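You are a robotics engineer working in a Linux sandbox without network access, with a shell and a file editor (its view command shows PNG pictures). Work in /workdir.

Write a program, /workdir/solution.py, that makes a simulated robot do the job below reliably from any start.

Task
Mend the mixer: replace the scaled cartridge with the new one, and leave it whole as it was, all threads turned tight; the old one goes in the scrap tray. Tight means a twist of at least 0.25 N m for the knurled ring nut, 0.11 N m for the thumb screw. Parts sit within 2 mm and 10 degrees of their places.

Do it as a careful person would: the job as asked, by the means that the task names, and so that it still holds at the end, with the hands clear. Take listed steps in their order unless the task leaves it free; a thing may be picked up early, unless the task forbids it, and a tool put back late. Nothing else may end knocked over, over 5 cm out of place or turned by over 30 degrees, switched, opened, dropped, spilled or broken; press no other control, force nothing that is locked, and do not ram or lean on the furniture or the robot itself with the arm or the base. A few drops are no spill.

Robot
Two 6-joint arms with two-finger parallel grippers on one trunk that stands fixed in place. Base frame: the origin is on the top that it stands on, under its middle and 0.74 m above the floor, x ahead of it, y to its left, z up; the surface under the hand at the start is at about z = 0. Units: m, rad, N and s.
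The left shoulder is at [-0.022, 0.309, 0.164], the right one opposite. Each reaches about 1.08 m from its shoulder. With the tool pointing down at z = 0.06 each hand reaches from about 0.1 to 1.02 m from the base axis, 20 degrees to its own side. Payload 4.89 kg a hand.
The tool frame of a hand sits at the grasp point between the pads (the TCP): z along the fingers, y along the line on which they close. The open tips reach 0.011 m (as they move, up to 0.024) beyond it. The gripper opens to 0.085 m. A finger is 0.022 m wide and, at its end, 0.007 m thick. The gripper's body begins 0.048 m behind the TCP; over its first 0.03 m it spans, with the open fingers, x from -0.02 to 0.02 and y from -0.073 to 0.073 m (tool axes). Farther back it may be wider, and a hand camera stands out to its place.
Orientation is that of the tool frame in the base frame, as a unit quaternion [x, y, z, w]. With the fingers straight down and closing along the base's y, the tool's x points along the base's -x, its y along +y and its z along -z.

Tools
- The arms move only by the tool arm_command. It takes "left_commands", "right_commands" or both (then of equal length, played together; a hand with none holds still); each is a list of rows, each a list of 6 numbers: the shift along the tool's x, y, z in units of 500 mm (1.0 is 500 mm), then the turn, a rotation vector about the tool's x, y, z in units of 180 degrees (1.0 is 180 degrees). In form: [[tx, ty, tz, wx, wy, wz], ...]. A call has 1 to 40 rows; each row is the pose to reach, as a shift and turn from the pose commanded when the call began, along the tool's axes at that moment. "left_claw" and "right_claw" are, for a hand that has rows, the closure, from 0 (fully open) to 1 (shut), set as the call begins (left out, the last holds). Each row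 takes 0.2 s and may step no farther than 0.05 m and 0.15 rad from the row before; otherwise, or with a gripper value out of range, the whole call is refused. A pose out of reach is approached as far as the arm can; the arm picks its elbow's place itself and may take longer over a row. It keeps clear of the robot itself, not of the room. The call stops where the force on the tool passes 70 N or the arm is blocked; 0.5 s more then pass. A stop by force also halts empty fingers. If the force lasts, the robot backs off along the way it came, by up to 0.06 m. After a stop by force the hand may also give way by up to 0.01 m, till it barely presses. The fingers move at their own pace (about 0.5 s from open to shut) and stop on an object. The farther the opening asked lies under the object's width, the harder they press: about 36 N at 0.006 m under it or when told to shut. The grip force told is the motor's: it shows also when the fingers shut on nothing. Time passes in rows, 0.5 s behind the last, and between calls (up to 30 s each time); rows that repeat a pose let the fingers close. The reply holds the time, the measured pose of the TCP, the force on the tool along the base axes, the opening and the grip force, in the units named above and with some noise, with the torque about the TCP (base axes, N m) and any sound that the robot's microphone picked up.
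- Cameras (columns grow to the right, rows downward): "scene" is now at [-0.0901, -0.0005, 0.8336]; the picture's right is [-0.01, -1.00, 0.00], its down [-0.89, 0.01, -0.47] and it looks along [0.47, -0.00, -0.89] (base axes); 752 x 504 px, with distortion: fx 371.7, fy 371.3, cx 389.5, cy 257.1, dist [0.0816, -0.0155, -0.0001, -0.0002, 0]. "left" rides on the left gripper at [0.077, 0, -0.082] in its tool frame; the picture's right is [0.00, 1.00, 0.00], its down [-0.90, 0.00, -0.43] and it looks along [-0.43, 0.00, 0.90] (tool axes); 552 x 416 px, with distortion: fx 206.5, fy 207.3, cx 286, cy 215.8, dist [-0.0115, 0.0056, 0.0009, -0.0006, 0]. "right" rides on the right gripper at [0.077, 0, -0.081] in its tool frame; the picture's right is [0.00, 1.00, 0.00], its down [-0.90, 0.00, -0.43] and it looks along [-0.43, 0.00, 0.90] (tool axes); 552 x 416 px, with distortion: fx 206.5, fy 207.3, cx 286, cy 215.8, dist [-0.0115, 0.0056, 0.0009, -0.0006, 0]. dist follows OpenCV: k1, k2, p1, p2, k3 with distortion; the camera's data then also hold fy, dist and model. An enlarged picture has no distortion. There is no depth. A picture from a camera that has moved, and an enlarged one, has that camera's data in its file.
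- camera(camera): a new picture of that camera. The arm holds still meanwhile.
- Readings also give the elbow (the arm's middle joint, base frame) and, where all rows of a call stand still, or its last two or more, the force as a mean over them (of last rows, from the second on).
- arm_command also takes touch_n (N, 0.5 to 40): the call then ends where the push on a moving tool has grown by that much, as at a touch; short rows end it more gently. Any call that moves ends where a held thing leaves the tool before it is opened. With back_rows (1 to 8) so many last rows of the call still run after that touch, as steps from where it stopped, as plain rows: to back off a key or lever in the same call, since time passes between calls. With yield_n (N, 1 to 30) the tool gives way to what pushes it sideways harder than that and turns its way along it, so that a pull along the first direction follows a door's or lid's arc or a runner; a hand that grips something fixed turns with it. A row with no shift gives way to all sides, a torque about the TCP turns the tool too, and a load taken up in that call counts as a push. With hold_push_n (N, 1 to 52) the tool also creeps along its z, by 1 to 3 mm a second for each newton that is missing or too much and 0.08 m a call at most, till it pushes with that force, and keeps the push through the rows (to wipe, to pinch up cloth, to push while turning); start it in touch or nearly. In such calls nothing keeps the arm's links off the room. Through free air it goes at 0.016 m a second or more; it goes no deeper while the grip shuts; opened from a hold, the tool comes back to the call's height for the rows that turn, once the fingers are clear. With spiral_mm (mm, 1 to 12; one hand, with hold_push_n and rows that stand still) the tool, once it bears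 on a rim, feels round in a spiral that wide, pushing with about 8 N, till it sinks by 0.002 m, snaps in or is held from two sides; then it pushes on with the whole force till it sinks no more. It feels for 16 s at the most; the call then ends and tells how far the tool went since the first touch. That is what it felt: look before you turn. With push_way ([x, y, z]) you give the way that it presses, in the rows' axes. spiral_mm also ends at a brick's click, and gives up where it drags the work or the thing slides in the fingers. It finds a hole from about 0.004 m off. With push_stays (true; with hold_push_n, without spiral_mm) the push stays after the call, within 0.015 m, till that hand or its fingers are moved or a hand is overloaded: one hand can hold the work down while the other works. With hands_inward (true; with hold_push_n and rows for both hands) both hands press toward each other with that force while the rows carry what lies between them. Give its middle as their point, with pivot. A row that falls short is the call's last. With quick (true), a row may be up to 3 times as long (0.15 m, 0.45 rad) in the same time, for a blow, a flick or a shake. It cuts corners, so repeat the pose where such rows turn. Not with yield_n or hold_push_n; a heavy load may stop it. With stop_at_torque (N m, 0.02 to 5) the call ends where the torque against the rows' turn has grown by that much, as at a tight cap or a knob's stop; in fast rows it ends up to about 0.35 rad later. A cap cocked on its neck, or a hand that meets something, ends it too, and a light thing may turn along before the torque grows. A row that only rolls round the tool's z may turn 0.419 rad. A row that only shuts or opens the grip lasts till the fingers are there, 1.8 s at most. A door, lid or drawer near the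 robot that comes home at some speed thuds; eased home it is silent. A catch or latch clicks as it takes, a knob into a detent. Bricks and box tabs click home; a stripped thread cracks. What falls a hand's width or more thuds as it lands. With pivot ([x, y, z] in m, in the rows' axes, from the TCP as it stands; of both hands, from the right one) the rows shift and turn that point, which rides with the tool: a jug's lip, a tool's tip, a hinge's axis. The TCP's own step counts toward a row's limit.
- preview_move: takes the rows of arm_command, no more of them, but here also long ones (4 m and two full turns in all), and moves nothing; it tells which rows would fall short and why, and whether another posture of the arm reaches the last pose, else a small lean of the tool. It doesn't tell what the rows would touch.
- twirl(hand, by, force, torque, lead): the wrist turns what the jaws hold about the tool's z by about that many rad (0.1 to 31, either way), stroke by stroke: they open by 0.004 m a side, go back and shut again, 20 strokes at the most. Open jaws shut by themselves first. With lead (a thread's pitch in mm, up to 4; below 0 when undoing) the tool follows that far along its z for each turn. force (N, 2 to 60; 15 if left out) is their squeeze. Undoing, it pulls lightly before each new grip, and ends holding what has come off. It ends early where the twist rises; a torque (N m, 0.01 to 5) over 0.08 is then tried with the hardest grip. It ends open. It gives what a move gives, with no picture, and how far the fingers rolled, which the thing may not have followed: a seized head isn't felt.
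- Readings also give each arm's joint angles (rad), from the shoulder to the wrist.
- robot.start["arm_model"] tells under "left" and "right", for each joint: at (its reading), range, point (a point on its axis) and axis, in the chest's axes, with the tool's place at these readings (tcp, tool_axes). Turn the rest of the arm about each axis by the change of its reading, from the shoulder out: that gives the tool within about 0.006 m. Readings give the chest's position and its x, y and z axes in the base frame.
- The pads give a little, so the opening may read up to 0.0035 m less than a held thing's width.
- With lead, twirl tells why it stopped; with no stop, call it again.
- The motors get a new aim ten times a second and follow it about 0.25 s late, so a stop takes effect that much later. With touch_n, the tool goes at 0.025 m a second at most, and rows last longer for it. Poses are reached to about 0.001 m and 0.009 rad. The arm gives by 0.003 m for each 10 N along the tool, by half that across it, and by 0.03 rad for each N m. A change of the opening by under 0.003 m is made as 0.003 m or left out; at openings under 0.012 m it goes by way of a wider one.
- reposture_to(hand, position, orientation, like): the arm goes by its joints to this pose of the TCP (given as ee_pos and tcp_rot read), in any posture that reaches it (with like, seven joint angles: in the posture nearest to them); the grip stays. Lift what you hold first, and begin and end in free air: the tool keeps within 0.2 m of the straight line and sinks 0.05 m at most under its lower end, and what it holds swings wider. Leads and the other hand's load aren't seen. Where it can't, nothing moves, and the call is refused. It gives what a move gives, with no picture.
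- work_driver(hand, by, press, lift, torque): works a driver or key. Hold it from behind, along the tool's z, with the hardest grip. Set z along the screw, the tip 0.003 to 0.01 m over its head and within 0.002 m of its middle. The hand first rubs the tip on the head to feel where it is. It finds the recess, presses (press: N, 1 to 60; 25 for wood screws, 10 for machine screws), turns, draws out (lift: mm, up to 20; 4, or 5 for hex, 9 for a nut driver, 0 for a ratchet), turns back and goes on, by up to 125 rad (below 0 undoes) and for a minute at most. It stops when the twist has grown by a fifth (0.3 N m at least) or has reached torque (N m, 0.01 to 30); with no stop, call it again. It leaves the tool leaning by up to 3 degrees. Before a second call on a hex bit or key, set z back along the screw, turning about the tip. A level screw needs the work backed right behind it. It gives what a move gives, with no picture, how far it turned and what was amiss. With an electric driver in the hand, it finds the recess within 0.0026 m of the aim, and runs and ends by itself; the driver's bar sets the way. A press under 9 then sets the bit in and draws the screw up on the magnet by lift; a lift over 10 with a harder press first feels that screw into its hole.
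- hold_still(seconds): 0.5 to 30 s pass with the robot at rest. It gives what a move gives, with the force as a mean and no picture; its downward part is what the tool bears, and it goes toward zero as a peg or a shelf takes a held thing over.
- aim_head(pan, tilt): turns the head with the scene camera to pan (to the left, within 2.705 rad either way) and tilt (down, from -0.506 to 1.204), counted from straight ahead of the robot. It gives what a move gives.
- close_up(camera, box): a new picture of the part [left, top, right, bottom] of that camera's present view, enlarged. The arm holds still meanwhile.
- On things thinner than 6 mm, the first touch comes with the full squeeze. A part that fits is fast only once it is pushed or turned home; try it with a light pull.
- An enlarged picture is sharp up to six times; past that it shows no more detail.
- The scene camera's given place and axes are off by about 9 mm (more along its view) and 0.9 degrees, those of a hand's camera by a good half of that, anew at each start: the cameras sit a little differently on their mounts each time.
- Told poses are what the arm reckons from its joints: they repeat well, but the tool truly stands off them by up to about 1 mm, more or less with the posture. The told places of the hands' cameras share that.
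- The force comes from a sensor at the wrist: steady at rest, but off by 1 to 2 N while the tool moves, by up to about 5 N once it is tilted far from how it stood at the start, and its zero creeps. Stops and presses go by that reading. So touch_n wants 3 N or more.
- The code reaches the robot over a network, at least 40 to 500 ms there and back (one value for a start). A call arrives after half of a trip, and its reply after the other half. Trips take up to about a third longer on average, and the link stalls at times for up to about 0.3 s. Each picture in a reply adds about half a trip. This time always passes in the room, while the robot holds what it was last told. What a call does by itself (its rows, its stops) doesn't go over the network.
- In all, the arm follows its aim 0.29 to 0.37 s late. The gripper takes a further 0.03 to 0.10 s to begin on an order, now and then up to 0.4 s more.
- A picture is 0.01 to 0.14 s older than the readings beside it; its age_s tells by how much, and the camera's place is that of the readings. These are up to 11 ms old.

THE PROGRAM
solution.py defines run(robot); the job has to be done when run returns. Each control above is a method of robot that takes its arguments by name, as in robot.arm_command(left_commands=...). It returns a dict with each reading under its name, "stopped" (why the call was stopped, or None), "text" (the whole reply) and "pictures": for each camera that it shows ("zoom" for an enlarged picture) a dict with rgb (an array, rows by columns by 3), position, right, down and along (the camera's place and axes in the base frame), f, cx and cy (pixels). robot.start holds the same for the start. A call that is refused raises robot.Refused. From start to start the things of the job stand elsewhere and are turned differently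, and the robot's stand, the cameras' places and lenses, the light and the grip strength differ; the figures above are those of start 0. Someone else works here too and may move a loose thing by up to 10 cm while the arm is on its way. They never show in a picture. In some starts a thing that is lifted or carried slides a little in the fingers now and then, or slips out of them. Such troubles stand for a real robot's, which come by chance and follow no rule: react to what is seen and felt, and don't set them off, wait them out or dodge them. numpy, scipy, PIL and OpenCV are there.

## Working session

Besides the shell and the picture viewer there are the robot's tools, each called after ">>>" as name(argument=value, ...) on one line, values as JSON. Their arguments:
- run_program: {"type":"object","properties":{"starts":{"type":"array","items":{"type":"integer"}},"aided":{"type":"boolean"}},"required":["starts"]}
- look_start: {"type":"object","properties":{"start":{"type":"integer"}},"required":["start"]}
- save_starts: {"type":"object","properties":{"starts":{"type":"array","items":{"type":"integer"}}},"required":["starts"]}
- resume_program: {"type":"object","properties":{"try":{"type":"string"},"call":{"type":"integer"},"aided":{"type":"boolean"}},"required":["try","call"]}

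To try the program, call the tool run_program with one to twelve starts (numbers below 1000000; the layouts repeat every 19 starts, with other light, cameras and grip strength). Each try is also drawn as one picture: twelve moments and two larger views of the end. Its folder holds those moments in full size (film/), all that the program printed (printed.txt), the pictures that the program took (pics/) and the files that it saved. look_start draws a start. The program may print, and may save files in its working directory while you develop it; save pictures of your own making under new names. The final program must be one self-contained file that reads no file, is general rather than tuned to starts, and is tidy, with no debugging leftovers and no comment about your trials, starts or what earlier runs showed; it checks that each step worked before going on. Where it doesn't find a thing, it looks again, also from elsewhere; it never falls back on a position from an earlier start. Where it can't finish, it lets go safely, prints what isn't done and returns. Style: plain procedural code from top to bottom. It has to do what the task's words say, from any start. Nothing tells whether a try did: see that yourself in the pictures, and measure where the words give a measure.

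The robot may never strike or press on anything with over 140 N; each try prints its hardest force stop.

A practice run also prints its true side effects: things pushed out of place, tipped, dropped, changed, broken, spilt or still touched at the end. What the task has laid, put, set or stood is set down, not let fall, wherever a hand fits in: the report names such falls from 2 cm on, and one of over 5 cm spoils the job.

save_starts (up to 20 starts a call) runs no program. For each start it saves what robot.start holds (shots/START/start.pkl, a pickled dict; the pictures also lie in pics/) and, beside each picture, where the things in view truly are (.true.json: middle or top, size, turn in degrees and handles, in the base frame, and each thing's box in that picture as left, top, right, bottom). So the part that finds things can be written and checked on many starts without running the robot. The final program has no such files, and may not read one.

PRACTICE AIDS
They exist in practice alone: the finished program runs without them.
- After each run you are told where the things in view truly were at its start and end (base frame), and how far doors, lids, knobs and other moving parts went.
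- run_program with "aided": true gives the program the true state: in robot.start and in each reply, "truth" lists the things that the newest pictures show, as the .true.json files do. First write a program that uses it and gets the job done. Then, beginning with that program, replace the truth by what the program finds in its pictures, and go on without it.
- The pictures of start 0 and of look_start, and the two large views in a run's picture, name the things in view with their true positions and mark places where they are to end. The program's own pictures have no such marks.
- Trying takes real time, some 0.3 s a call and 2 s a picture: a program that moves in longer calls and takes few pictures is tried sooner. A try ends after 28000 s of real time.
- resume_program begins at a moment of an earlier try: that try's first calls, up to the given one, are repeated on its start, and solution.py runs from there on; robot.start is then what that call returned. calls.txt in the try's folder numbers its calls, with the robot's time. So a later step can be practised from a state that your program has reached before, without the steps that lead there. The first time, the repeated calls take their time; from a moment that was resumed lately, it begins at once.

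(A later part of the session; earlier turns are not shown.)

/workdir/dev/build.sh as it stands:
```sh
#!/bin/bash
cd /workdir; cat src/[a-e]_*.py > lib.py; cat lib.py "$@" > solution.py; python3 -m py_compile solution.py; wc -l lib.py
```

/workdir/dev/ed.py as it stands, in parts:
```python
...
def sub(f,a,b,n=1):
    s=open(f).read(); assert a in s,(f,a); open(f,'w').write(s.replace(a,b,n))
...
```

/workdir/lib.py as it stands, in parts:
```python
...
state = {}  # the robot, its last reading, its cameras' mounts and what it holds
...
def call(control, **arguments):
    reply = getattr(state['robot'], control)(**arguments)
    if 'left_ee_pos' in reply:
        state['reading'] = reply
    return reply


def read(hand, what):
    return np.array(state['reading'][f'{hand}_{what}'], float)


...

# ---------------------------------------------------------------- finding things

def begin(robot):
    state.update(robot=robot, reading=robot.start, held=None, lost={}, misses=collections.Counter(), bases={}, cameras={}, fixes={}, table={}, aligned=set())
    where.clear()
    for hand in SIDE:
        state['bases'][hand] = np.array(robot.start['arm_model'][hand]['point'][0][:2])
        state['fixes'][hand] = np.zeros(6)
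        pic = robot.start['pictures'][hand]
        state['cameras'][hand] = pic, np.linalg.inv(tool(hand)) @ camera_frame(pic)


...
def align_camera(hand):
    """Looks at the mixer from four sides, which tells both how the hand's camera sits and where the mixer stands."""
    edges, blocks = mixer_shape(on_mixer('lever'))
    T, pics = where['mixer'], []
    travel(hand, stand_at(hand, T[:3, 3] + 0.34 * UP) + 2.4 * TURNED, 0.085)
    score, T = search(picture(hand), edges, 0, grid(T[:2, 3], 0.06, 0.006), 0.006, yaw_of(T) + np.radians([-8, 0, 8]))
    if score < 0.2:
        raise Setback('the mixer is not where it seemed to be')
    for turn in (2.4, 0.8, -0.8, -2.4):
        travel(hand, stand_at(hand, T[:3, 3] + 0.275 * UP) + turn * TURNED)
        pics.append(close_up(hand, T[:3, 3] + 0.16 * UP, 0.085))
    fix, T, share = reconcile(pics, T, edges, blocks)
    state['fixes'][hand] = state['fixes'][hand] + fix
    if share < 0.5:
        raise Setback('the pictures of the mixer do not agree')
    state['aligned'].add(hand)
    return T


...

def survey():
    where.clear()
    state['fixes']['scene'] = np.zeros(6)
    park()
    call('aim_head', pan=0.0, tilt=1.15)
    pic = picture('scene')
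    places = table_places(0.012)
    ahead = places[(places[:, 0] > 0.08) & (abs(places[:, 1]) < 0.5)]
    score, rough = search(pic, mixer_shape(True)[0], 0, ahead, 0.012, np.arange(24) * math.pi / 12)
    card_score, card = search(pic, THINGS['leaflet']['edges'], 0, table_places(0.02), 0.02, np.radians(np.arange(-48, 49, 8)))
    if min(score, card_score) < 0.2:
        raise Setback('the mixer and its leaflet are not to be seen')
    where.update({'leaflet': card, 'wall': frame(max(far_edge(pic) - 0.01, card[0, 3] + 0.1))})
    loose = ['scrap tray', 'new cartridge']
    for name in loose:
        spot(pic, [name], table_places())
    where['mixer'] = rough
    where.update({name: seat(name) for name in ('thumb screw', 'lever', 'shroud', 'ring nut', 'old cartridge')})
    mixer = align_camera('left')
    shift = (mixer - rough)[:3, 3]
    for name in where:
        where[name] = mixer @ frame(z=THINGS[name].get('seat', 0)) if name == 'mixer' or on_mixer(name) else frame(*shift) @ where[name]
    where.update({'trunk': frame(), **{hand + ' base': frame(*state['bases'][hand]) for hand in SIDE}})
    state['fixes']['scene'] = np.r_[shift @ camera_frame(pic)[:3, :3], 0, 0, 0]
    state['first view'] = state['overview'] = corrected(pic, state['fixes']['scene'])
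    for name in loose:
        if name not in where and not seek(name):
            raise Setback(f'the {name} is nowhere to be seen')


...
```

```bash
cd /workdir; cat src/e_job.py
```

```text
# ---------------------------------------------------------------- taking and setting down

LEAN = -0.52  # of a hand that is to tip a part by a quarter turn, or to keep clear of something
BACK = frame(z=-0.07)  # from where a shove begins to where the hand stands before and after it


def grasp_frame(name, T, turn, lean):
    """The tool frame that grasps a part at T, with the fingertips just off the ground."""
    thing = THINGS[name]
    tips = 0.011 - 0.013 * (thing['width'] / 0.085) ** 2
    height = max(thing['grasp'] - PADS, tips * math.cos(lean) + 0.011 * abs(math.sin(lean)) + 0.0015)
    return frame(*T[:3, 3], yaw_of(T)) @ frame(0, 0, height, turn, lean) @ frame(z=PADS) @ FLIP


def serves(hand, name, turn, lean):
    """Tells whether a grasp lets a part be tipped into its next lie or, if it has none, be put where it belongs."""
    if 'next' in THINGS[name]:
        return lean < LEAN / 2 and (THINGS[name]['turns'] == 1 or math.cos(turn) > 0)
    seated = stand_at(hand, where['mixer'][:3, 3], yaw_of(where['mixer']) + turn)
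    wrist_allows, arrow_shows = abs(seated[3] - seated[0]) < 2.8, math.cos(turn) < 0.3
    return abs(lean) < 0.1 and 'askew' not in name and {'lever': wrist_allows, 'new cartridge': wrist_allows and arrow_shows}.get(name, True)


def shaft_room(hand, T, opening, without, floor):
    """The least gap round a hand that comes straight down to T."""
    return min(arm_room(hand, frame(z=z) @ T, opening, without, floor) for z in (0, 0.045, 0.09))


def grasps(hand, name, T, first=0.0):
    """The ways (gap, serves, stand) to grasp a part at T."""
    thing = THINGS[name]
    for turn, lean in itertools.product(first + np.arange(24) * math.pi / 12 if thing['turns'] == 1 else (0, math.pi), (0, LEAN, -LEAN)):
        goal = grasp_frame(name, T, turn, lean)
        yield shaft_room(hand, goal, thing['opening'], [name], T[2, 3] + 0.008), serves(hand, name, turn, lean), stand_of(hand, goal)


def grasp_stand(hand, name, T, any_grasp=True):
    """The best stand in which the hand grasps a part at T, or None: one that serves, with most room round the arm."""
    now = stand_now(hand)
    options = [(good, min(gap, 0.04) - 0.003 * abs(stand[3] - stand[0] - now[3] + now[0]), tuple(stand))
               for gap, good, stand in grasps(hand, name, T, now[3] - yaw_of(T)) if gap > 0.004 and (good or any_grasp)]
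    return next((np.array(stand) for *_, stand in sorted(options, reverse=True) if in_reach(hand, np.array(stand), THINGS[name]['opening'])), None)


def grasp(hand, name, goal):
    """Lowers the open hand round a part and shuts it."""
    part, height = THINGS[name].get('part', name), lower(hand, goal)
    if height < 0.005:
        if height > 0.001:
            lift(hand, 0.002)
        if on_mixer(name):
            bring_to_centre(hand)
        else:
            jaws(hand, 0)
        if holds(hand, name):
            state['misses'][part] = 0
            return
        jaws(hand, THINGS[name]['opening'])
    state['misses'][part] += 1
    state['lost'][part] = where.pop(name)[:3, 3]
    lift(hand, 0.04)
    raise Setback(f'the fingers did not get the {name}')


def note_held(hand, name):
    """Notes how a part lies in the hand that has grasped it, and what it is to become when it is put down."""
    thing, T = THINGS[name], where.pop(name)
    if thing['turns'] == 1 and 'next' in thing:
        T = T @ frame(yaw=yaw_of(tool(hand)) - yaw_of(T))
    relative = np.linalg.inv(tool(hand)) @ T
    relative[1, 3] = 0
    good = serves(hand, name, yaw_of(np.linalg.inv(relative)), lean_of(tool(hand)))
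    held = state['held'] = {'hand': hand, 'name': name, 'grasp': relative, 'serves': good, 'becomes': name, 'tip': np.eye(4)}
    if 'askew' in name:
        held['becomes'] = lies(thing['part'])[0]
    if good and 'next' in thing:
        held.update(becomes=thing['next'], tip=THINGS[thing['next']].get('rest', np.eye(4)) @ np.linalg.inv(thing['rest']))


def take_from_table(hand, part):
    """Picks a part off the table. Tells whether this hand could get at it."""
    measured = False
    for looks in range(8):
        if not lie_of(part) and not seek(part):
            raise Setback(f'the {part} is nowhere to be seen')
        name = lie_of(part)
        stand = grasp_stand(hand, name, where[name])
        if stand is None:
            return False
        goal = stand_frame(hand, stand)
        if measured and math.dist(goal[:2, 3], read(hand, 'ee_pos')[:2]) < 0.005 and abs(stand - stand_now(hand))[3:].max() < 0.1 * looks:
            grasp(hand, name, goal)
            note_held(hand, name)
            lift(hand, 0.025)
            return True
        travel(hand, stand + 0.045 * HIGHER, THINGS[name]['opening'])
        measured = name not in lies(part) or measure(hand, part)
    raise Setback(f'the {part} could not be measured')


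def take_from_behind(part):
    """Where a part lies behind an arm's base, turns that arm outward and tries the other hand. Tells whether it got the part."""
    x, y, _ = middle_of(lie_of(part))
    if x > 0.1 or abs(y) < 0.2:
        return False
    hand = 'left' if y > 0 else 'right'
    park()
    go(hand, OUTWARD[hand])
    return take_from_table(OTHER[hand], part)


def strokes(hand, name, way, least):
    """The strokes (length, first tool frame) in which the shut fingers can push a part one way, with at least this gap round the arm."""
    points = carry(where[name], THINGS[name]['edges'][:, :3])
    tips = min(points[:, 2].max() - 0.007, 0.014)
    points = points[points[:, 2] > tips]
    start = points.mean(0) + (((points - points.mean(0)) @ way).min() - 0.022) * way
    for turn, lean in itertools.product(np.arange(4) * math.pi / 2, (0, LEAN, -LEAN, -2 * LEAN)):
        T = frame(*start[:2], tips + 0.011 * abs(math.sin(lean)), math.atan2(way[1], way[0]) + turn, lean) @ frame(z=0.024) @ FLIP
        clear = [arm_room(hand, frame(*(0.01 * k * way)) @ T, 0, [name], tips - 0.002) > least for k in range(9)]
        length = 0.01 * (np.argmin(clear + [False]) - 1)
        if length > 0.025 and min(shaft_room(hand, T @ BACK, 0, [], 0), arm_room(hand, T @ frame(z=-0.03), 0, [], tips)) > least:
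            yield length, T


def shoves(hand, name, least):
    """The shoves (first tool frame, shift) that bring a part nearer to where it can be grasped, the best first."""
    T, options = where[name], []
    points = carry(T, THINGS[name]['edges'][:, :3])
    for way in circle(1, 0, count=24)[:, :3]:
        for length, start in sorted(strokes(hand, name, way, least), key=lambda stroke: 0.01 * abs(lean_of(stroke[1])) - stroke[0])[:1]:
            gaps = [room(np.c_[points + s * way, 0 * points[:, 0]], [name], 0.011) for s in np.linspace(0, length - 0.01, 4)]
            end = frame(*((length - 0.012) * way)) @ T
            if min(gaps) > min(gaps[0] - 0.002, 0.003) and end[0, 3] > min(T[0, 3], 0.04):
                gap = max(gap for other in SIDE for gap, *_ in grasps(other, name, end))
                options.append((min(gap, 0.02) + 0.5 * min(gaps[-1], 0.06) + 0.2 * length, start, length * way))
    return [option[1:] for option in sorted(options, key=lambda option: -option[0])]


def shove(part):
    """Pushes a part gently out of a tight place. Tells whether there was a way to do so."""
    name = lie_of(part)
    for least in (0.003, -0.003):
        for hand in hands():
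            for T, shift in shoves(hand, name, least):
                if in_reach(hand, stand_of(hand, T @ BACK), 0):
                    travel(hand, stand_of(hand, T @ BACK), 0)
                    state['lost'][part] = where.pop(name)[:3, 3] + shift
                    if not play(hand, straight(tool(hand), T, 0.004), touch_n=5):
                        play(hand, straight(T, frame(*shift) @ T, 0.004), touch_n=12)
                    play(hand, straight(tool(hand), T, 0.01) + straight(T, T @ BACK, 0.02))
                    return True
    return False


def holding(goal):
    """The tool frame that puts the held part at the frame goal."""
    return goal @ state['held']['tip'] @ np.linalg.inv(state['held']['grasp'])


def goal_at(hand, place, twist):
    """The frame at a place where the held part comes to be with the wrist turned so far from its middle."""
    return frame(*place, stand_at(hand, place)[3] + twist - yaw_of(holding(np.eye(4))))


def can_put(hand, goal):
    T, opening = holding(goal), THINGS[state['held']['name']]['opening']
    return arm_room(hand, T, opening) > 0.035 and in_reach(hand, stand_of(hand, T), None)


def over(hand, goal, height):
    """Carries the held part over the frame goal, and returns the tool frame that would put it there."""
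    travel(hand, stand_of(hand, holding(goal)) + height * HIGHER)
    measure_in_hand()
    return holding(goal)


def release(hand, T):
    held, state['held'] = state['held'], None
    where[held['becomes']] = T
    jaws(hand, THINGS[held['name']]['opening'])


def set_down(hand, goal):
    name = state['held']['name']
    if lower(hand, over(hand, goal, 0.045), 0.005, 0.006) > 0.008:
        lift(hand, 0.04)
        raise Setback(f'something is in the way of the {name}')
    release(hand, goal)
    lift(hand, 0.045)


def free_place(hand):
    """A frame on the bare table, near the mixer, where the held part can be set down and taken up again."""
    name, pic, places = state['held']['becomes'], state['overview'], table_places(0.02)
    bare = cv2.erode(coloured(pic, 'table').astype(np.uint8), np.ones((3, 3))) > 0
    for place in places[np.argsort(np.linalg.norm(places - where['mixer'][:2, 3], axis=1))]:
        if not 0.3 < np.linalg.norm(place - state['bases'][hand]) < 0.7 or room(np.array([(*place, 0, 0.02)])) < 0.06:
            continue
        for twist in (0, -math.pi / 2, math.pi / 2):
            T = goal_at(hand, (*place, 0), twist)
            feet = hull(name, T) * (1, 1, 0, 0)
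            pixels = project(pic, (feet[:, None, :3] + circle(0.04, 0, count=8)[:, :3]).reshape(-1, 3))
            if room(feet) > 0.06 and (inside(pic, pixels) & pick_pixels(bare, pixels)).mean() > 0.98:
                if can_put(hand, T) and grasp_stand(hand, name, T, False) is not None:
                    return T
    raise Setback(f'there is no free place for the {name}')


def pick_up(part):
    """Takes a part from where it lies. One that lies amiss or in a tight place is tipped or moved until it can be grasped as it should."""
    if state['misses'][part] > 1:
        shove(part)
    for _ in range(10):
        if state['held'] or any(take_from_table(hand, part) for hand in hands()) or take_from_behind(part):
            held = state['held']
            if held['serves'] and ('next' not in THINGS[held['name']] or held['becomes'] == 'thumb screw'):
                return
            set_down(held['hand'], free_place(held['hand']))
        elif not shove(part):
            state['lost'][part] = where.pop(lie_of(part))[:3, 3]
            raise Setback(f'neither hand can get at the {part}')
    raise Setback(f'the {part} does not come to stand upright')


# ---------------------------------------------------------------- work on the mixer

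def wrist_turn():
    """How far the left wrist is turned from its middle."""
    now = stand_now('left')
    return now[3] - now[0]


def stand_over(name, turn, rise=0.0):
    """The stand in which the left hand grasps a part on the mixer, with the wrist turned so far from its middle."""
    return stand_at('left', seat(name)[:3, 3] + (THINGS[name]['grasp'] + rise) * UP) + turn * TURNED


def rise_of(name):
    """How far over its seat a part on the mixer is."""
    return where[name][2, 3] - THINGS[name]['seat']


def look_at_mixer(name, height, least=0.38):
    """Looks at the topmost part from over it, and notes where it is. Tells whether it is there."""
    stand = stand_over(name, np.clip(wrist_turn(), -2.8, 2.8))
    travel('left', (*stand[:2], max(stand[2] + 0.03, height), *stand[3:]), THINGS[name]['opening'])
    T, score = measure_on_mixer('left', name)
    if score > least:
        where[name] = T
    return score > least


def locate(part):
    """Finds a part again that was lost: first on the mixer, if it was lost near it and the fingers have not missed it there, then on the table."""
    if not state['held'] and not lie_of(part):
        axis = where['mixer'][:3, 3]
        likely = math.dist(state['lost'].get(part, axis)[:2], axis[:2]) < 0.15 and not state['misses'][part]
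        if not (likely and look_at_mixer(part, 0.275) or seek(part) or look_at_mixer(part, 0.26) or seek_perched(part)):
            raise Setback(f'the {part} is nowhere to be seen')


def feel_axis():
    """Grips the thumb screw two ways, which draws the hand onto the mixer's axis."""
    ways, levels = [], []
    for turn in (-STROKE / 2 + math.pi / 2, -STROKE / 2):
        stand = stand_over('thumb screw', turn)
        if ways:
            order('left', rows_for(0, math.pi / 2, 4))
        else:
            travel('left', stand + 0.03 * HIGHER, THINGS['thumb screw']['opening'])
        grasp('left', 'thumb screw', stand_frame('left', stand))
        ways.append(tool('left')[:2, 1])
        levels.append(ways[-1] @ read('left', 'ee_pos')[:2])
        jaws('left', THINGS['thumb screw']['opening'])
    shift = frame(*(np.linalg.solve(ways, levels) - where['mixer'][:2, 3]))
    if np.linalg.norm(shift[:3, 3]) > 0.004:
        raise Setback('the thumb screw is not where it was seen')
    where.update({name: shift @ T for name, T in where.items() if name == 'mixer' or on_mixer(name)})


def regrip(name, roll):
    jaws('left', THINGS[name]['opening'])
    order('left', rows_for(0, roll, 1 + int(abs(roll) / 0.41)))


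def unscrew(name):
    """Turns a part until a light pull shows it free, and ends holding it."""
    thing, risen = THINGS[name], np.clip(rise_of(name), 0, THINGS[name]['thread'])
    stand = stand_over(name, -STROKE / 2, risen)
    if np.abs(stand - stand_now('left')).max() > 0.03:
        travel('left', stand + 0.035 * HIGHER, thing['opening'])
    grasp('left', name, stand_frame('left', stand))
    for _ in range(12):
        rise = min(thing['pitch'] * STROKE / (2 * math.pi), thing['thread'] - risen)
        risen += rise
        order('left', rows_for(rise, -STROKE, 14) + rows_for(rise, -STROKE, 1) * 2)
        before = read('left', 'force')[2]
        if risen > 0.7 * thing['thread']:
            order('left', rows_for(0.003, 0, 2) + rows_for(0.003, 0, 1) * 2)
            if before - read('left', 'force')[2] < 3.5 and holds('left', name):
                return
            order('left', rows_for(-0.003, 0, 1))
        regrip(name, STROKE)
        jaws('left', 0)
    raise Setback(f'the {name} does not come off')


def loosen_screw():
    locate('thumb screw')
    feel_axis()
    unscrew('thumb screw')
    order('left', rows_for(-0.005, 0, 4), touch_n=3)
    jaws('left', THINGS['thumb screw']['opening'])
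    lift('left', 0.02)


def take_from_mixer(name):
    thing = THINGS[name]
    if 'pitch' in thing:
        unscrew(name)
        where[name] = frame(z=thing['thread'] + 0.003) @ seat(name)
    else:
        turn = np.clip(wrist_turn(), -2.0, 2.0)
        if name == 'lever':
            turn = near(yaw_of(seat(name)) - stand_over(name, 0)[0], 0, math.pi)
        stand = stand_over(name, turn, rise_of(name))
        travel('left', stand + 0.04 * HIGHER, thing['opening'])
        grasp('left', name, stand_frame('left', stand))
    note_held('left', name)
    if name == 'lever':
        where.pop('thumb screw', None)
    if order('left', rows_for(0.012, 0, 4), touch_n=40):
        release('left', seat(name))
        raise Setback(f'the {name} is stuck')
    lift('left', 0.2 - thing['seat'] if 'cartridge' not in name else 0.05)


def take(part):
    """Gets a part into a hand, and tells which."""
    locate(part)
    if on_mixer(part):
        take_from_mixer(part)
    else:
        pick_up(part)
    return state['held']['hand']


def take_off(part):
    locate(part)
    if not state['held'] and where[lie_of(part)][2, 3] > 0.1:
        take(part)
    if state['held']:
        look_round()
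        set_down(state['held']['hand'], free_place(state['held']['hand']))


def tray_place(hand):
    """A frame in the tray where the held part can be set down: with room round it and the hand, and near the middle."""
    name, options = state['held']['name'], []
    for x, y, twist in itertools.product(np.linspace(-0.045, 0.045, 7), (-0.02, 0, 0.02), np.linspace(-2.7, 2.7, 19)):
        place = carry(where['scrap tray'], (x, y, 0.004))
        T = goal_at(hand, place, twist)
        gap = min(room(hull(name, T)), arm_room(hand, holding(T), THINGS[name]['opening']))
        if gap > 0.004 and math.dist(place[:2], state['bases'][hand]) > 0.23:
            options.append((min(gap, 0.012) - 0.03 * math.hypot(x, y) - 0.0001 * abs(twist), T))
    for _, T in sorted(options, key=lambda option: -option[0])[:40]:
        if in_reach(hand, stand_of(hand, holding(T)), None):
            return T
    raise Setback('the scrap tray is out of reach')


def scrap(part):
    """Sets a part down in the tray. One that has fallen into it is set down anew, if the hand can get at it."""
    locate(part)
    name = lie_of(part)
    if not name or not in_tray(middle_of(name)) or grasp_stand('left', name, where[name]) is not None:
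        hand = take(part)
        look_round()
        travel(hand, stand_of(hand, holding(tray_place(hand))) + 0.08 * HIGHER)
        follow(picture(hand), 'scrap tray', 0)
        set_down(hand, tray_place(hand))
        if not measure(hand, part) or not in_tray(middle_of(lie_of(part))):
            raise Setback(f'the {part} is not seen in the tray')


def push(hand, force, rows=None, **options):
    """Presses straight down."""
    order(hand, rows or [STILL] * 6, hold_push_n=force, push_way=(-tool(hand)[2, :3]).tolist(), **options)


def slide_on(hand, name):
    """Lowers the held part onto its seat, or onto the mouth of its thread, and lets go of it there. One that balks is put down to be taken anew."""
    thing, keyed = THINGS[name], name in ('lever', 'new cartridge')
    goal = frame(z=thing.get('thread', 0)) @ seat(name)
    if not keyed:
        goals = [goal_at(hand, goal[:3, 3], twist) for twist in (STROKE / 2 if name == 'ring nut' else 0, -1.5, 1.5, -2.5, 2.5)]
        goal = next((T for T in goals if in_reach(hand, stand_of(hand, holding(T)), None)), goals[0])
    T = over(hand, goal, max(0.207 - goal[2, 3], 0.03) if 'cartridge' not in name else thing['entry'] + 0.02)

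    def height():
        return read(hand, 'ee_pos')[2] - T[2, 3]

    lower(hand, T, thing['entry'] - thing.get('thread', 0) + 0.004, 0.002)
    for remedy in ('spiral', 'wiggle', 'spiral', None):
        last = math.inf
        while last - height() > 0.002 and height() > 0.002:
            last = height()
            push(hand, 8)
        if height() < 0.003:
            push(hand, thing['push'])
            release(hand, goal)
            return lift(hand, 0.04)
        if remedy == 'spiral':
            push(hand, 8, [STILL] * 2, spiral_mm=4)
        elif remedy == 'wiggle' and keyed:
            push(hand, 6, [[0, 0, 0, 0, 0, 0.12 * math.sin(k * math.pi / 10) / math.pi] for k in range(1, 21)])
    lift(hand, thing['entry'] - height() + 0.015)
    set_down(hand, free_place(hand))
    raise Setback(f'the {name} does not go on')


def press_home(name):
    """Presses on a part with both fingertips, so that it snaps on."""
    stand = stand_over(name, np.clip(wrist_turn(), -2.8, 2.8), 0.018)
    travel('left', stand + 0.015 * HIGHER, 0.034)
    lower('left', stand_frame('left', stand), 0.007, 0.003)
    push('left', 32)
    lift('left', 0.04)


def tighten(name, twist):
    """Turns a part on by a little, and tells whether it then bore this twist."""
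    if wrist_turn() < -0.8:
        regrip(name, -2.0)
    stopped = call('twirl', hand='left', by=1.5, force=30, torque=twist, lead=THINGS[name]['pitch'] * 1000)['stopped']
    return 'rose to the torque' in (stopped or '')


def screw_down(name):
    """Runs a part down its thread, slowly toward the end, and turns it tight."""
    thing, lead, stalls = THINGS[name], THINGS[name]['pitch'] / (2 * math.pi), 0
    stand = stand_over(name, STROKE / 2, np.clip(rise_of(name), 0, thing['thread']))
    if np.abs(stand - stand_now('left')).max() > 0.03:
        travel('left', stand + 0.03 * HIGHER, thing['opening'])
    grasp('left', name, stand_frame('left', stand))
    for _ in range(12):
        left, sink = max(rise_of(name), 0), lead * STROKE
        stalled = order('left', rows_for(-min(sink, left), STROKE, 14 if left > 1.3 * sink else 28), stop_at_torque=thing['drag'])
        where[name] = frame(z=-min(lead * (STROKE / 2 - wrist_turn() + 1.5 * stalled), left)) @ where[name]
        if stalled and tighten(name, thing['twists'][min(stalls, 2)]):
            return jaws('left', thing['opening'])
        stalls = stalls + 1 if stalled else 0
        regrip(name, wrist_turn() - STROKE / 2)
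        jaws('left', 0)
    raise Setback(f'the {name} does not get tight')


def check_seated(name):
    del where[name]
    state['lost'].pop(name, None)
    if not look_at_mixer(name, 0.232, 0.2):
        raise Setback(f'the {name} is not seen on the mixer')
    turn = yaw_of(np.linalg.inv(seat(name)) @ where[name]) if name in ('lever', 'new cartridge') else 0
    if abs(rise_of(name)) > (0.0012 if name == 'shroud' else 0.002) or abs(turn) > 0.1:
        raise Setback(f'the {name} does not sit as it should')
    where[name] = seat(name)


def put_on(name):
    locate(name)
    if name != 'thumb screw' or not on_mixer(name):
        slide_on(take(name), name)
    if 'pitch' in THINGS[name]:
        screw_down(name)
    if name == 'shroud':
        press_home(name)
    check_seated(name)


# ---------------------------------------------------------------- the job

STEPS = [
    ('find the mixer, the scrap tray and the new cartridge', survey, ()),
    ('undo the thumb screw', loosen_screw, ()),
    ('take off the lever', take_off, ('lever',)),
    ('take off the shroud', take_off, ('shroud',)),
    ('take off the ring nut', take_off, ('ring nut',)),
    ('put the old cartridge in the scrap tray', scrap, ('old cartridge',)),
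    ('fit the new cartridge', put_on, ('new cartridge',)),
    ('fit the ring nut and turn it tight', put_on, ('ring nut',)),
    ('fit the shroud', put_on, ('shroud',)),
    ('fit the lever', put_on, ('lever',)),
    ('turn the thumb screw tight', put_on, ('thumb screw',))]


def get_clear():
    """Lifts the hands off whatever they have met."""
    for hand in SIDE:
        if read(hand, 'ee_pos')[2] < 0.26:
            if not state['held']:
                jaws(hand, min(read(hand, 'width') + 0.012, 0.085))
            lift(hand, 0.03)


def tidy_up():
    """Sets down what is still held, and parks the arms."""
    if state['held']:
        hand = state['held']['hand']
        set_down(hand, free_place(hand))
    park()


def attempt(words, step, arguments):
    """Does a step, and begins it anew after a setback. Tells whether it got done."""
    for tried in range(6):
        try:
            if tried:
                get_clear()
            step(*arguments)
            return True
        except (Setback, state['robot'].Refused) as reason:
            print(f'While trying to {words}: {reason}.')
    return False


def run(robot):
    begin(robot)
    left = list(STEPS)
    while left and attempt(*left[0]):
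        del left[0]
    attempt('get the hands clear', tidy_up, ())
    print('Not done: ' + '; '.join(words for words, *_ in left) + '.' if left else 'The mixer is mended.')
```

```bash
cd /workdir; cat dev/trace.py; cat dev/x3.py; cat dev/w.sh; ls; ls runs 2>/dev/null | tail -5
```

```text
# ---- dev tracing
import pickle as _pk, time as _tm, functools as _ft
np.set_printoptions(precision=4, suppress=True, linewidth=200)
_LOG = []
def _say(*a):
    _LOG.append(' '.join(str(x) for x in a))
def _flush():
    open('trace.txt', 'w').write('\n'.join(_LOG) + '\n')
    _pk.dump(_DATA, open('data.pkl', 'wb'))
_DATA = []
_call = call
_N = [0]
_STD = ('time', 'left_', 'right_', 'chest', 'head pan')
def call(control, **a):
    r = _call(control, **a); _N[0] += 1
    hand = a.get('hand') or ('right' if 'right_commands' in a else 'left')
    opt = {k: (len(v) if k.endswith('commands') else round(v, 3) if isinstance(v, float) else v) for k, v in a.items()}
    opt = ' '.join(f"{k.replace('left_', '').replace('right_', 'R').replace('commands', 'n')}={v}" for k, v in opt.items())
    if 'left_ee_pos' in r:
        T = tool(hand)
        ex = ' | '.join(l for l in r['text'].split('\n') if l and not l.startswith(_STD) and l != r['stopped'] and 'joints allow' not in l)
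        _say(f"  #{_N[0]} t={r['time']} {control[:3]} {opt} p={np.round(T[:3,3]*1000,1)} y={math.degrees(yaw_of(T)):.1f}{f' l={math.degrees(lean_of(T)):.0f}' if abs(lean_of(T)) > .03 else ''} F={r[hand+'_force']} Tz={r[hand+'_wrist_torque'][2]} w={r[hand+'_width']} g={r[hand+'_grip_force']}", (r['stopped'] or '').replace('stopped in ','').replace(' (left hand)','').replace('the force on the tool changed by as much as was asked','TOUCH').split('; the commanded')[0][:150], ex[:250])
    elif control == 'preview_move':
        _say(f"  #{_N[0]} preview", r['text'][:60] + r['text'][r['text'].find('(row'):][:150])
    else:
        tr = {t['name']: (t.get('centre') or t.get('top'), t['yaw'], t.get('tilt'), t.get('foot_top_z')) for t in r.get('truth', []) if t['name'] != 'leaflet'}
        _say(f"  #{_N[0]} {control} {a['camera']}", ' '.join(f"{k}:{np.round(np.array(v[0])*1000).astype(int)}y{v[1]:.0f}t{v[2] or 0:.0f}" for k, v in tr.items() if any(_SHORT.get(k, k) in s for s in _STACK_NAMES())))
        _DATA.append(dict(n=_N[0], where={k: v.copy() for k, v in where.items()}, held=dict(state['held']) if state['held'] else None, fixes=dict(state['fixes']), tools={h: tool(h) for h in SIDE}, camera=a['camera'], truth=r.get('truth'), caller=_STACK[-1] if _STACK else None))
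    return r
def _fmt(x):
    if isinstance(x, np.ndarray) and x.shape == (4, 4):
        return f"<{np.round(x[:3,3]*1000,1)} yaw {math.degrees(yaw_of(x)):.1f} tilt {math.degrees(math.acos(min(1,abs(x[2,2])))):.1f}>"
    if isinstance(x, tuple): return '(' + ', '.join(_fmt(v) for v in x) + ')'
    if isinstance(x, float): return f'{x:.4f}'
    if isinstance(x, dict): return '{..}'
    if isinstance(x, np.ndarray) and x.size > 12: return '[..]'
    return str(x)
_STACK = []
_SHORT = {'mixer lever': 'lever', 'chrome shroud': 'shroud', 'scaled cartridge': 'old cartridge', 'knurled ring nut': 'ring nut'}
def _STACK_NAMES(): return {x for s in _STACK for x in s} | ({state['held']['name']} if state['held'] else set())
def _wrap(name, args=True):
    f = globals()[name]
    @_ft.wraps(f)
    def g(*a, **k):
        if args: _say(name, *[_fmt(x) for x in a if isinstance(x, str)])
        _STACK.append((name,) + tuple(x for x in a if isinstance(x, str)) + tuple(x[0] for x in a if isinstance(x, list) and isinstance(x[0], str)))
        try:
            r = f(*a, **k)
        except Setback as e:
            _say('  SETBACK in', name, e); raise
        finally:
            _STACK.pop()
        extra = ''
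        if name in ('measure', 'spot'):
            _l = lie_of(a[1] if name == 'measure' else THINGS[a[1][0]].get('part', a[1][0]))
            if _l: extra = _l + ' ' + _fmt(where[_l])
        if name == 'measure_in_hand': extra = _fmt(state['held']['grasp']) + ' world ' + _fmt(tool(state['held']['hand']) @ state['held']['grasp'])
        if name == 'feel_axis': extra = _fmt(where['mixer'])
        if r is not None or extra: _say('   ->', name, _fmt(r), extra)
        return r
    globals()[name] = g
for _n in 'align_camera spot seek measure measure_on_mixer measure_in_hand take_from_table set_down free_place feel_axis unscrew take_from_mixer slide_on screw_down press_home check_seated hover shove seek_perched'.split(): _wrap(_n)
for _n in 'fit search likeness'.split(): _wrap(_n, False)
def _keep(name):
    f = globals()[name]
    def g(*a):
        p = f(*a); _DATA[-1]['seen'] = {k: v for k, v in p.items() if k != 'rgb'}; return p
    globals()[name] = g
_keep('picture'); _keep('close_up')
_run = run
def run(robot):
    try:
        _run(robot)
    finally:
        _flush()
        print('calls', _N[0], 'time', state['reading']['time'])

# ---- dev: let go of things at random, to practise the recovery
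_order = order
_DROP = {'p': 0.22, 'parts': None, 'per_step': 1, 'step': None, 'n': 0}
def order(hand, rows, opening=None, **options):
    held = state['held']
    if 'rng' not in _DROP:
        _DROP['rng'] = np.random.default_rng(int(state['robot'].start['pictures']['scene']['rgb'].sum()) % 100000)
    rng = _DROP['rng']
    rows = np.array(rows, float)
    if held and held['hand'] == hand and not options and opening is None and np.linalg.norm(rows[-1, :3]) > 0.04 and _DROP['n'] < _DROP['per_step'] and (not _DROP['parts'] or any(p in held['name'] for p in _DROP['parts'])) and rng.random() < _DROP['p']:
        _DROP['n'] += 1
        k = int(rng.integers(1, len(rows)))
        frames = [tool(hand) @ np.r_[np.c_[Rotation.from_rotvec(r[3:] * math.pi).as_matrix(), r[:3] * 0.5], [[0, 0, 0, 1]]] for r in rows]
        _order(hand, rows[:k])
        _say('DROP', held['name'], _fmt(tool(hand) @ held['grasp']), _STACK)
        print('DROP', held['name'], _fmt(tool(hand) @ held['grasp']))
        rest = rows_to(hand, frames[k:k + 3])
        return _order(hand, rest, min(THINGS[held['name']]['width'] + 0.008, 0.085))
    return _order(hand, rows, opening, **options)
_attempt = attempt
def attempt(*a):
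    _DROP['n'] = 0
    _say('STEP', a[0])
    return _attempt(*a)
#!/bin/bash
# w.sh run from lines [include-regex]
grep -vE "^   -> (search|fit|likeness)|preview every|^spot|^hover|spot False|hover True|^measure|^take_from_table" /workdir/runs/$1/trace.txt | sed 's/ g=[0-9.]*//; s/ arm / /; s/  */ /g; s/, /,/g; s/ Tz=[-0-9.]*//; s/claw=/c/; s/touch_n=/T/; s/knurled //; s/chrome //' | awk -v p="$2" 'f||$0~p{f=1;print}' | grep -E "${4:-.}" | cut -c1-${5:-170} | head -n ${3:-60}
__pycache__
dev
lib.py
m1.png
m2.png
pics
runs
shots
solution.py
src
start0
t1.py
t2.py
t3.py
t4.py
t5.py
t6.py
t7.py
t8.py
t9.py
050_start162
050_start163
050_start164
050_start165
050_start166
```

```bash
cd /workdir; cp -r src dev/src_050b; python3 - <<'E'
import sys; sys.path.insert(0,'dev')
from ed import *
sub(D,"if share < 0.5:","if share < 0.45:")
sub(D,"""    state.update(robot=robot, reading=robot.start, held=None, lost={}, misses=collections.Counter(), bases={}, cameras={}, fixes={}, table={}, aligned=set())
""","""    state.update(robot=robot, reading=robot.start, held=None, lost={}, misses=collections.Counter(), gazes=itertools.cycle(GAZES),
                 bases={}, cameras={}, fixes={}, table={}, aligned=set())
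""")
sub(D,"""# ---------------------------------------------------------------- finding things
""","""# ---------------------------------------------------------------- finding things

GAZES = [(0.0, 1.15), (0.3, 1.1), (-0.3, 1.1), (0.0, 0.95)]  # pan and tilt of the head, tried in turn

""")
sub(D,"""    call('aim_head', pan=0.0, tilt=1.15)
""","""    pan, tilt = next(state['gazes'])
    call('aim_head', pan=pan, tilt=tilt)
""")
sub(D,"""def survey():
""","""def survey():
    \"\"\"Finds the mixer and all that stands round it, with the head turned another way each time that it is called.\"\"\"
""")
E
sed -n 1,16p src/d_finding.py; dev/build.sh; python3 -m pyflakes solution.py 2>&1 | head; python3 - <<'E'
import re,ast
s=open('/workdir/lib.py').read()
t=ast.parse(s)
names=[n.name for n in t.body if isinstance(n,(ast.FunctionDef,ast.ClassDef))]
for n in t.body:
    if isinstance(n,ast.Assign):
        for tg in n.targets:
            names+= [x.id for x in ast.walk(tg) if isinstance(x,ast.Name)]
for n in names:
    c=len(re.findall(r'\b'+n+r'\b',s))
    if c<2: print('unused',n)
print(max(len(l) for l in s.split('\n')), sum(len(l)>160 for l in s.split('\n')))
E
```

```text
# ---------------------------------------------------------------- finding things

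GAZES = [(0.0, 1.15), (0.3, 1.1), (-0.3, 1.1), (0.0, 0.95)]  # pan and tilt of the head, tried in turn


def begin(robot):
    state.update(robot=robot, reading=robot.start, held=None, lost={}, misses=collections.Counter(), gazes=itertools.cycle(GAZES),
                 bases={}, cameras={}, fixes={}, table={}, aligned=set())
    where.clear()
    for hand in SIDE:
        state['bases'][hand] = np.array(robot.start['arm_model'][hand]['point'][0][:2])
        state['fixes'][hand] = np.zeros(6)
        pic = robot.start['pictures'][hand]
        state['cameras'][hand] = pic, np.linalg.inv(tool(hand)) @ camera_frame(pic)
1581 lib.py
python3.13: No module named pyflakes
179 7
```

```bash
cd /workdir; cat > dev/x6.py <<'E'

# ---- dev: begin with a later gaze
_begin = begin
def begin(robot):
    _begin(robot)
    k = 1 + int(robot.start['pictures']['scene']['rgb'].sum()) % 3
    for _ in range(k): next(state['gazes'])
    print('gaze', k)
E
dev/build.sh dev/trace.py dev/x6.py
```

```text
1581 lib.py
```

>>> run_program(starts=[101,102,103,104,105,106])

```text
start 101: the program ran to its end; ended at 552 s after 251 calls; force stops 0; side effects: none; picture: runs/051_start101/film.png
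truly, at the start (base frame, m): new cartridge middle [0.408, -0.014, 0.042], turned -66.0 degrees; mixer lever middle [0.295, -0.041, 0.188], turned -90.0 degrees; chrome shroud middle [0.295, -0.08, 0.161], turned -90.0 degrees; thumb screw middle [0.295, -0.08, 0.199], turned -90.0 degrees; scrap top [0.31, 0.21, 0.004], turned -90.0 degrees
truly, at the end (base frame, m): new cartridge middle [0.295, -0.08, 0.153], turned -91.0 degrees; mixer lever middle [0.295, -0.04, 0.187], turned -91.0 degrees; knurled ring nut middle [0.295, -0.08, 0.158], turned -139.0 degrees; chrome shroud middle [0.295, -0.08, 0.161], turned 65.0 degrees; thumb screw middle [0.295, -0.08, 0.199], turned 45.0 degrees; scaled cartridge middle [0.308, 0.209, 0.046], turned -55.0 degrees; scrap top [0.31, 0.21, 0.004], turned -90.0 degrees
gaze 3
The mixer is mended.
calls 251 time 551.9

start 102: the program ran to its end; ended at 550 s after 246 calls; force stops 0; side effects: none; picture: runs/051_start102/film.png
truly, at the start (base frame, m): new cartridge middle [0.4, 0.042, 0.042], turned 3.0 degrees; mixer lever middle [0.295, 0.059, 0.188], turned -90.0 degrees; chrome shroud middle [0.295, 0.02, 0.161], turned -90.0 degrees; thumb screw middle [0.295, 0.02, 0.199], turned -90.0 degrees; scrap top [0.31, 0.31, 0.004], turned -90.0 degrees; leaflet middle [0.585, -0.082, 0.133], turned -74.0 degrees; scrap tray middle [0.31, 0.31, 0.016], turned -90.0 degrees
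truly, at the end (base frame, m): new cartridge middle [0.295, 0.02, 0.153], turned -90.0 degrees; mixer lever middle [0.295, 0.06, 0.187], turned -90.0 degrees; knurled ring nut middle [0.295, 0.02, 0.158], turned -159.0 degrees; chrome shroud middle [0.295, 0.02, 0.161], turned 23.0 degrees; thumb screw middle [0.295, 0.02, 0.199], turned 44.0 degrees; scaled cartridge middle [0.31, 0.311, 0.046], turned -42.0 degrees; scrap top [0.31, 0.31, 0.004], turned -90.0 degrees
gaze 3
The mixer is mended.
calls 246 time 550.4

start 103: the program ran to its end; ended at 968 s after 426 calls; force stops 0; side effects: none; picture: runs/051_start103/film.png
truly, at the start (base frame, m): new cartridge middle [0.201, -0.241, 0.042], turned 89.0 degrees; mixer lever middle [0.295, -0.04, 0.188], turned -90.0 degrees; chrome shroud middle [0.295, -0.08, 0.161], turned -90.0 degrees; thumb screw middle [0.295, -0.08, 0.199], turned -90.0 degrees; scrap top [0.31, 0.21, 0.004], turned -90.0 degrees; leaflet middle [0.523, -0.153, 0.133], turned -89.0 degrees
truly, at the end (base frame, m): mixer lever middle [0.295, -0.04, 0.187], turned -90.0 degrees; knurled ring nut middle [0.295, -0.08, 0.158], turned 68.0 degrees; chrome shroud middle [0.295, -0.08, 0.161], turned 97.0 degrees; thumb screw middle [0.295, -0.08, 0.199], turned -23.0 degrees; scaled cartridge middle [0.311, 0.209, 0.046], turned 35.0 degrees; scrap top [0.31, 0.21, 0.004], turned -90.0 degrees
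gaze 2
While trying to take off the lever: the lever slipped out of the fingers.
While trying to fit the new cartridge: the new cartridge slipped out of the fingers.
While trying to turn the thumb screw tight: the thumb screw on edge slipped out of the fingers.
The mixer is mended.
calls 426 time 967.8

start 104: the program ran to its end; ended at 591 s after 244 calls; force stops 0; side effects: none; picture: runs/051_start104/film.png
truly, at the start (base frame, m): new cartridge middle [0.436, -0.289, 0.042], turned -174.0 degrees; mixer lever middle [0.295, -0.14, 0.188], turned -90.0 degrees; chrome shroud middle [0.295, -0.18, 0.161], turned -90.0 degrees; thumb screw middle [0.295, -0.18, 0.199], turned -90.0 degrees; scrap top [0.31, 0.11, 0.004], turned -90.0 degrees; leaflet middle [0.552, -0.025, 0.133], turned -106.0 degrees
truly, at the end (base frame, m): mixer lever middle [0.295, -0.14, 0.187], turned -90.0 degrees; knurled ring nut middle [0.295, -0.18, 0.158], turned -128.0 degrees; chrome shroud middle [0.295, -0.18, 0.161], turned 67.0 degrees; thumb screw middle [0.295, -0.18, 0.199], turned 45.0 degrees; scaled cartridge middle [0.311, 0.11, 0.046], turned -65.0 degrees; scrap top [0.31, 0.11, 0.004], turned -90.0 degrees
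gaze 1
The mixer is mended.
calls 244 time 591.0

start 105: the program ran to its end; ended at 629 s after 245 calls; force stops 0; side effects: none; picture: runs/051_start105/film.png
truly, at the start (base frame, m): new cartridge middle [0.213, -0.364, 0.042], turned 124.0 degrees; mixer lever middle [0.195, -0.09, 0.188], turned -90.0 degrees; chrome shroud middle [0.195, -0.13, 0.161], turned -90.0 degrees; thumb screw middle [0.195, -0.13, 0.199], turned -90.0 degrees; scrap top [0.21, 0.16, 0.004], turned -90.0 degrees; leaflet middle [0.483, -0.192, 0.133], turned -78.0 degrees
truly, at the end (base frame, m): mixer lever middle [0.196, -0.09, 0.187], turned -91.0 degrees; knurled ring nut middle [0.195, -0.13, 0.158], turned 123.0 degrees; chrome shroud middle [0.195, -0.13, 0.161], turned -141.0 degrees; thumb screw middle [0.195, -0.13, 0.199], turned 48.0 degrees; scaled cartridge middle [0.209, 0.159, 0.046], turned -176.0 degrees; scrap top [0.21, 0.16, 0.004], turned -90.0 degrees
gaze 3
While trying to take off the ring nut: the ring nut slipped out of the fingers.
The mixer is mended.
calls 245 time 628.4

start 106: the program ran to its end; ended at 568 s after 238 calls; force stops 0; side effects: none; picture: runs/051_start106/film.png
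truly, at the start (base frame, m): new cartridge middle [0.15, -0.153, 0.042], turned -18.0 degrees; mixer lever middle [0.245, 0.059, 0.188], turned -90.0 degrees; chrome shroud middle [0.245, 0.02, 0.161], turned -90.0 degrees; thumb screw middle [0.245, 0.02, 0.199], turned -90.0 degrees; scrap top [0.26, 0.31, 0.004], turned -90.0 degrees; leaflet middle [0.493, 0.012, 0.133], turned -83.0 degrees; scrap tray middle [0.26, 0.31, 0.016], turned -90.0 degrees
truly, at the end (base frame, m): mixer lever middle [0.245, 0.06, 0.187], turned -91.0 degrees; knurled ring nut middle [0.245, 0.02, 0.158], turned 104.0 degrees; chrome shroud middle [0.245, 0.02, 0.161], turned 151.0 degrees; thumb screw middle [0.245, 0.02, 0.199], turned 43.0 degrees; scaled cartridge middle [0.261, 0.295, 0.046], turned 52.0 degrees; scrap top [0.26, 0.31, 0.004], turned -90.0 degrees
gaze 3
The mixer is mended.
calls 238 time 567.5
```

View /workdir/runs/051_start103/film.png

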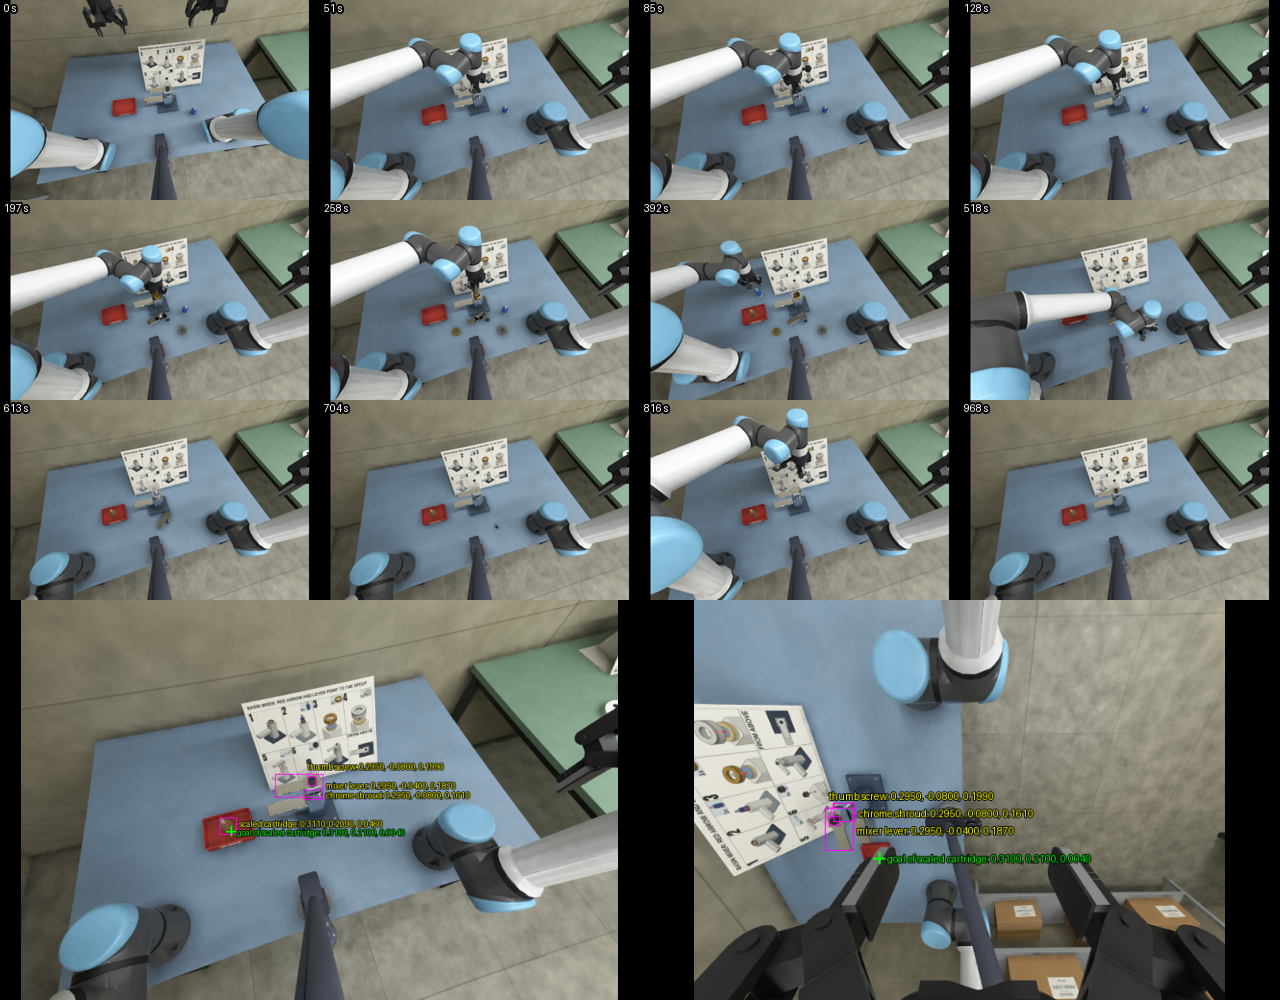

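```bash
cd /workdir; ls runs/051_start103; grep -nE "SETBACK|twi " runs/051_start10*/trace.txt | cut -c1-420 | sed 's/runs.051_start//; s/trace.txt//' | head -50
```

```text
calls.txt
data.pkl
film
film.png
pics
printed.txt
solution.py
trace.txt
101/:349:  #182 t=403.3 twi hand=left by=1.5 force=30 torque=0.38 lead=1.5 p=[295.8 -79.4 175.1] y=-36.7 F=[-0.2, -0.1, 0.3] Tz=0.02 w=0.0648 g=0.1 the twist at the wrist rose to the torque asked for fingers rolled: 0.436 | strokes: 2 | stopped: the twist at the wrist rose to the torque asked for
101/:478:  #246 t=541.9 twi hand=left by=1.5 force=30 torque=0.2 lead=0.8 p=[295.3 -79.4 226.4] y=-75.6 F=[0.1, -0.4, 0.0] Tz=0.02 w=0.0315 g=0.0 the twist at the wrist rose to the torque asked for fingers rolled: 0.0 | strokes: 2 | stopped: the twist at the wrist rose to the torque asked for
102/:333:  #177 t=394.4 twi hand=left by=1.5 force=30 torque=0.38 lead=1.5 p=[294.9  19.9 174.5] y=-16.7 F=[0.2, -0.1, 0.2] Tz=0.01 w=0.0641 g=0.0 the twist at the wrist rose to the torque asked for fingers rolled: 0.157 | strokes: 2 | stopped: the twist at the wrist rose to the torque asked for
102/:462:  #241 t=541.5 twi hand=left by=1.5 force=30 torque=0.2 lead=0.8 p=[294.9  19.9 225.8] y=-68.5 F=[-0.4, 0.1, 0.2] Tz=0.0 w=0.0316 g=0.1 the twist at the wrist rose to the torque asked for fingers rolled: 0.175 | strokes: 2 | stopped: the twist at the wrist rose to the torque asked for
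103/:93:  SETBACK in set_down the lever slipped out of the fingers
103/:277:  SETBACK in slide_on the new cartridge slipped out of the fingers
103/:474:  #227 t=509.6 twi hand=left by=1.5 force=30 torque=0.38 lead=1.5 p=[295.  -79.9 175.8] y=-31.9 F=[-0.7, -0.5, 0.0] Tz=0.01 w=0.0643 g=0.0 the twist at the wrist rose to the torque asked for fingers rolled: 0.122 | strokes: 2 | stopped: the twist at the wrist rose to the torque asked for
103/:805:  SETBACK in slide_on the thumb screw on edge slipped out of the fingers
103/:933:  #403 t=899.1 twi hand=left by=1.5 force=30 torque=0.2 lead=0.8 p=[295.  -80.1 228.3] y=-77.7 F=[-0.5, -0.3, 0.0] Tz=0.04 w=0.0312 g=0.1  fingers rolled: 1.501 | strokes: 2
103/:938:  #408 t=914.2 twi hand=left by=1.5 force=30 torque=0.16 lead=0.8 p=[294.9 -79.6 227.9] y=-109.0 F=[-0.4, -0.6, 0.2] Tz=0.01 w=0.0312 g=0.1  fingers rolled: 1.501 | strokes: 2
103/:951:  #421 t=957.7 twi hand=left by=1.5 force=30 torque=0.2 lead=0.8 p=[294.9 -79.8 226.4] y=13.1 F=[-0.4, -0.2, 0.1] Tz=0.04 w=0.0316 g=0.1 the twist at the wrist rose to the torque asked for fingers rolled: 0.14 | strokes: 2 | stopped: the twist at the wrist rose to the torque asked for
104/:320:  #175 t=423.5 twi hand=left by=1.5 force=30 torque=0.38 lead=1.5 p=[ 295.5 -179.7  175.2] y=-25.5 F=[-1.1, -0.1, 0.2] Tz=-0.01 w=0.0749 g=0.1 the twist at the wrist rose to the torque asked for fingers rolled: 0.0 | strokes: 2 | stopped: the twist at the wrist rose to the torque asked for
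104/:449:  #239 t=579.2 twi hand=left by=1.5 force=30 torque=0.2 lead=0.8 p=[ 295.2 -179.1  227. ] y=-79.6 F=[-0.1, 0.5, 0.1] Tz=0.0 w=0.0317 g=0.1 the twist at the wrist rose to the torque asked for fingers rolled: 0.157 | strokes: 2 | stopped: the twist at the wrist rose to the torque asked for
105/:165:  SETBACK in set_down the ring nut slipped out of the fingers
105/:336:  #174 t=443.5 twi hand=left by=1.5 force=30 torque=0.38 lead=1.5 p=[ 194.9 -130.3  175.6] y=-44.7 F=[-0.7, -1.0, 0.2] Tz=0.01 w=0.0749 g=0.1 the twist at the wrist rose to the torque asked for fingers rolled: 0.157 | strokes: 2 | stopped: the twist at the wrist rose to the torque asked for
105/:467:  #240 t=617.1 twi hand=left by=1.5 force=30 torque=0.2 lead=0.8 p=[ 195.1 -130.4  225.8] y=-83.9 F=[-0.6, -0.9, -0.1] Tz=0.01 w=0.0315 g=0.1 the twist at the wrist rose to the torque asked for fingers rolled: 0.157 | strokes: 2 | stopped: the twist at the wrist rose to the torque asked for
106/:307:  #170 t=406.2 twi hand=left by=1.5 force=30 torque=0.38 lead=1.5 p=[245.9  19.7 175.7] y=-17.9 F=[0.1, -0.3, -0.2] Tz=0.0 w=0.0745 g=0.2 the twist at the wrist rose to the torque asked for fingers rolled: 0.0 | strokes: 2 | stopped: the twist at the wrist rose to the torque asked for
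106/:435:  #233 t=558.2 twi hand=left by=1.5 force=30 torque=0.2 lead=0.8 p=[245.3  19.9 226.8] y=-71.0 F=[-0.2, 0.4, 0.3] Tz=0.01 w=0.0312 g=0.1 the twist at the wrist rose to the torque asked for fingers rolled: 0.157 | strokes: 2 | stopped: the twist at the wrist rose to the torque asked for
```

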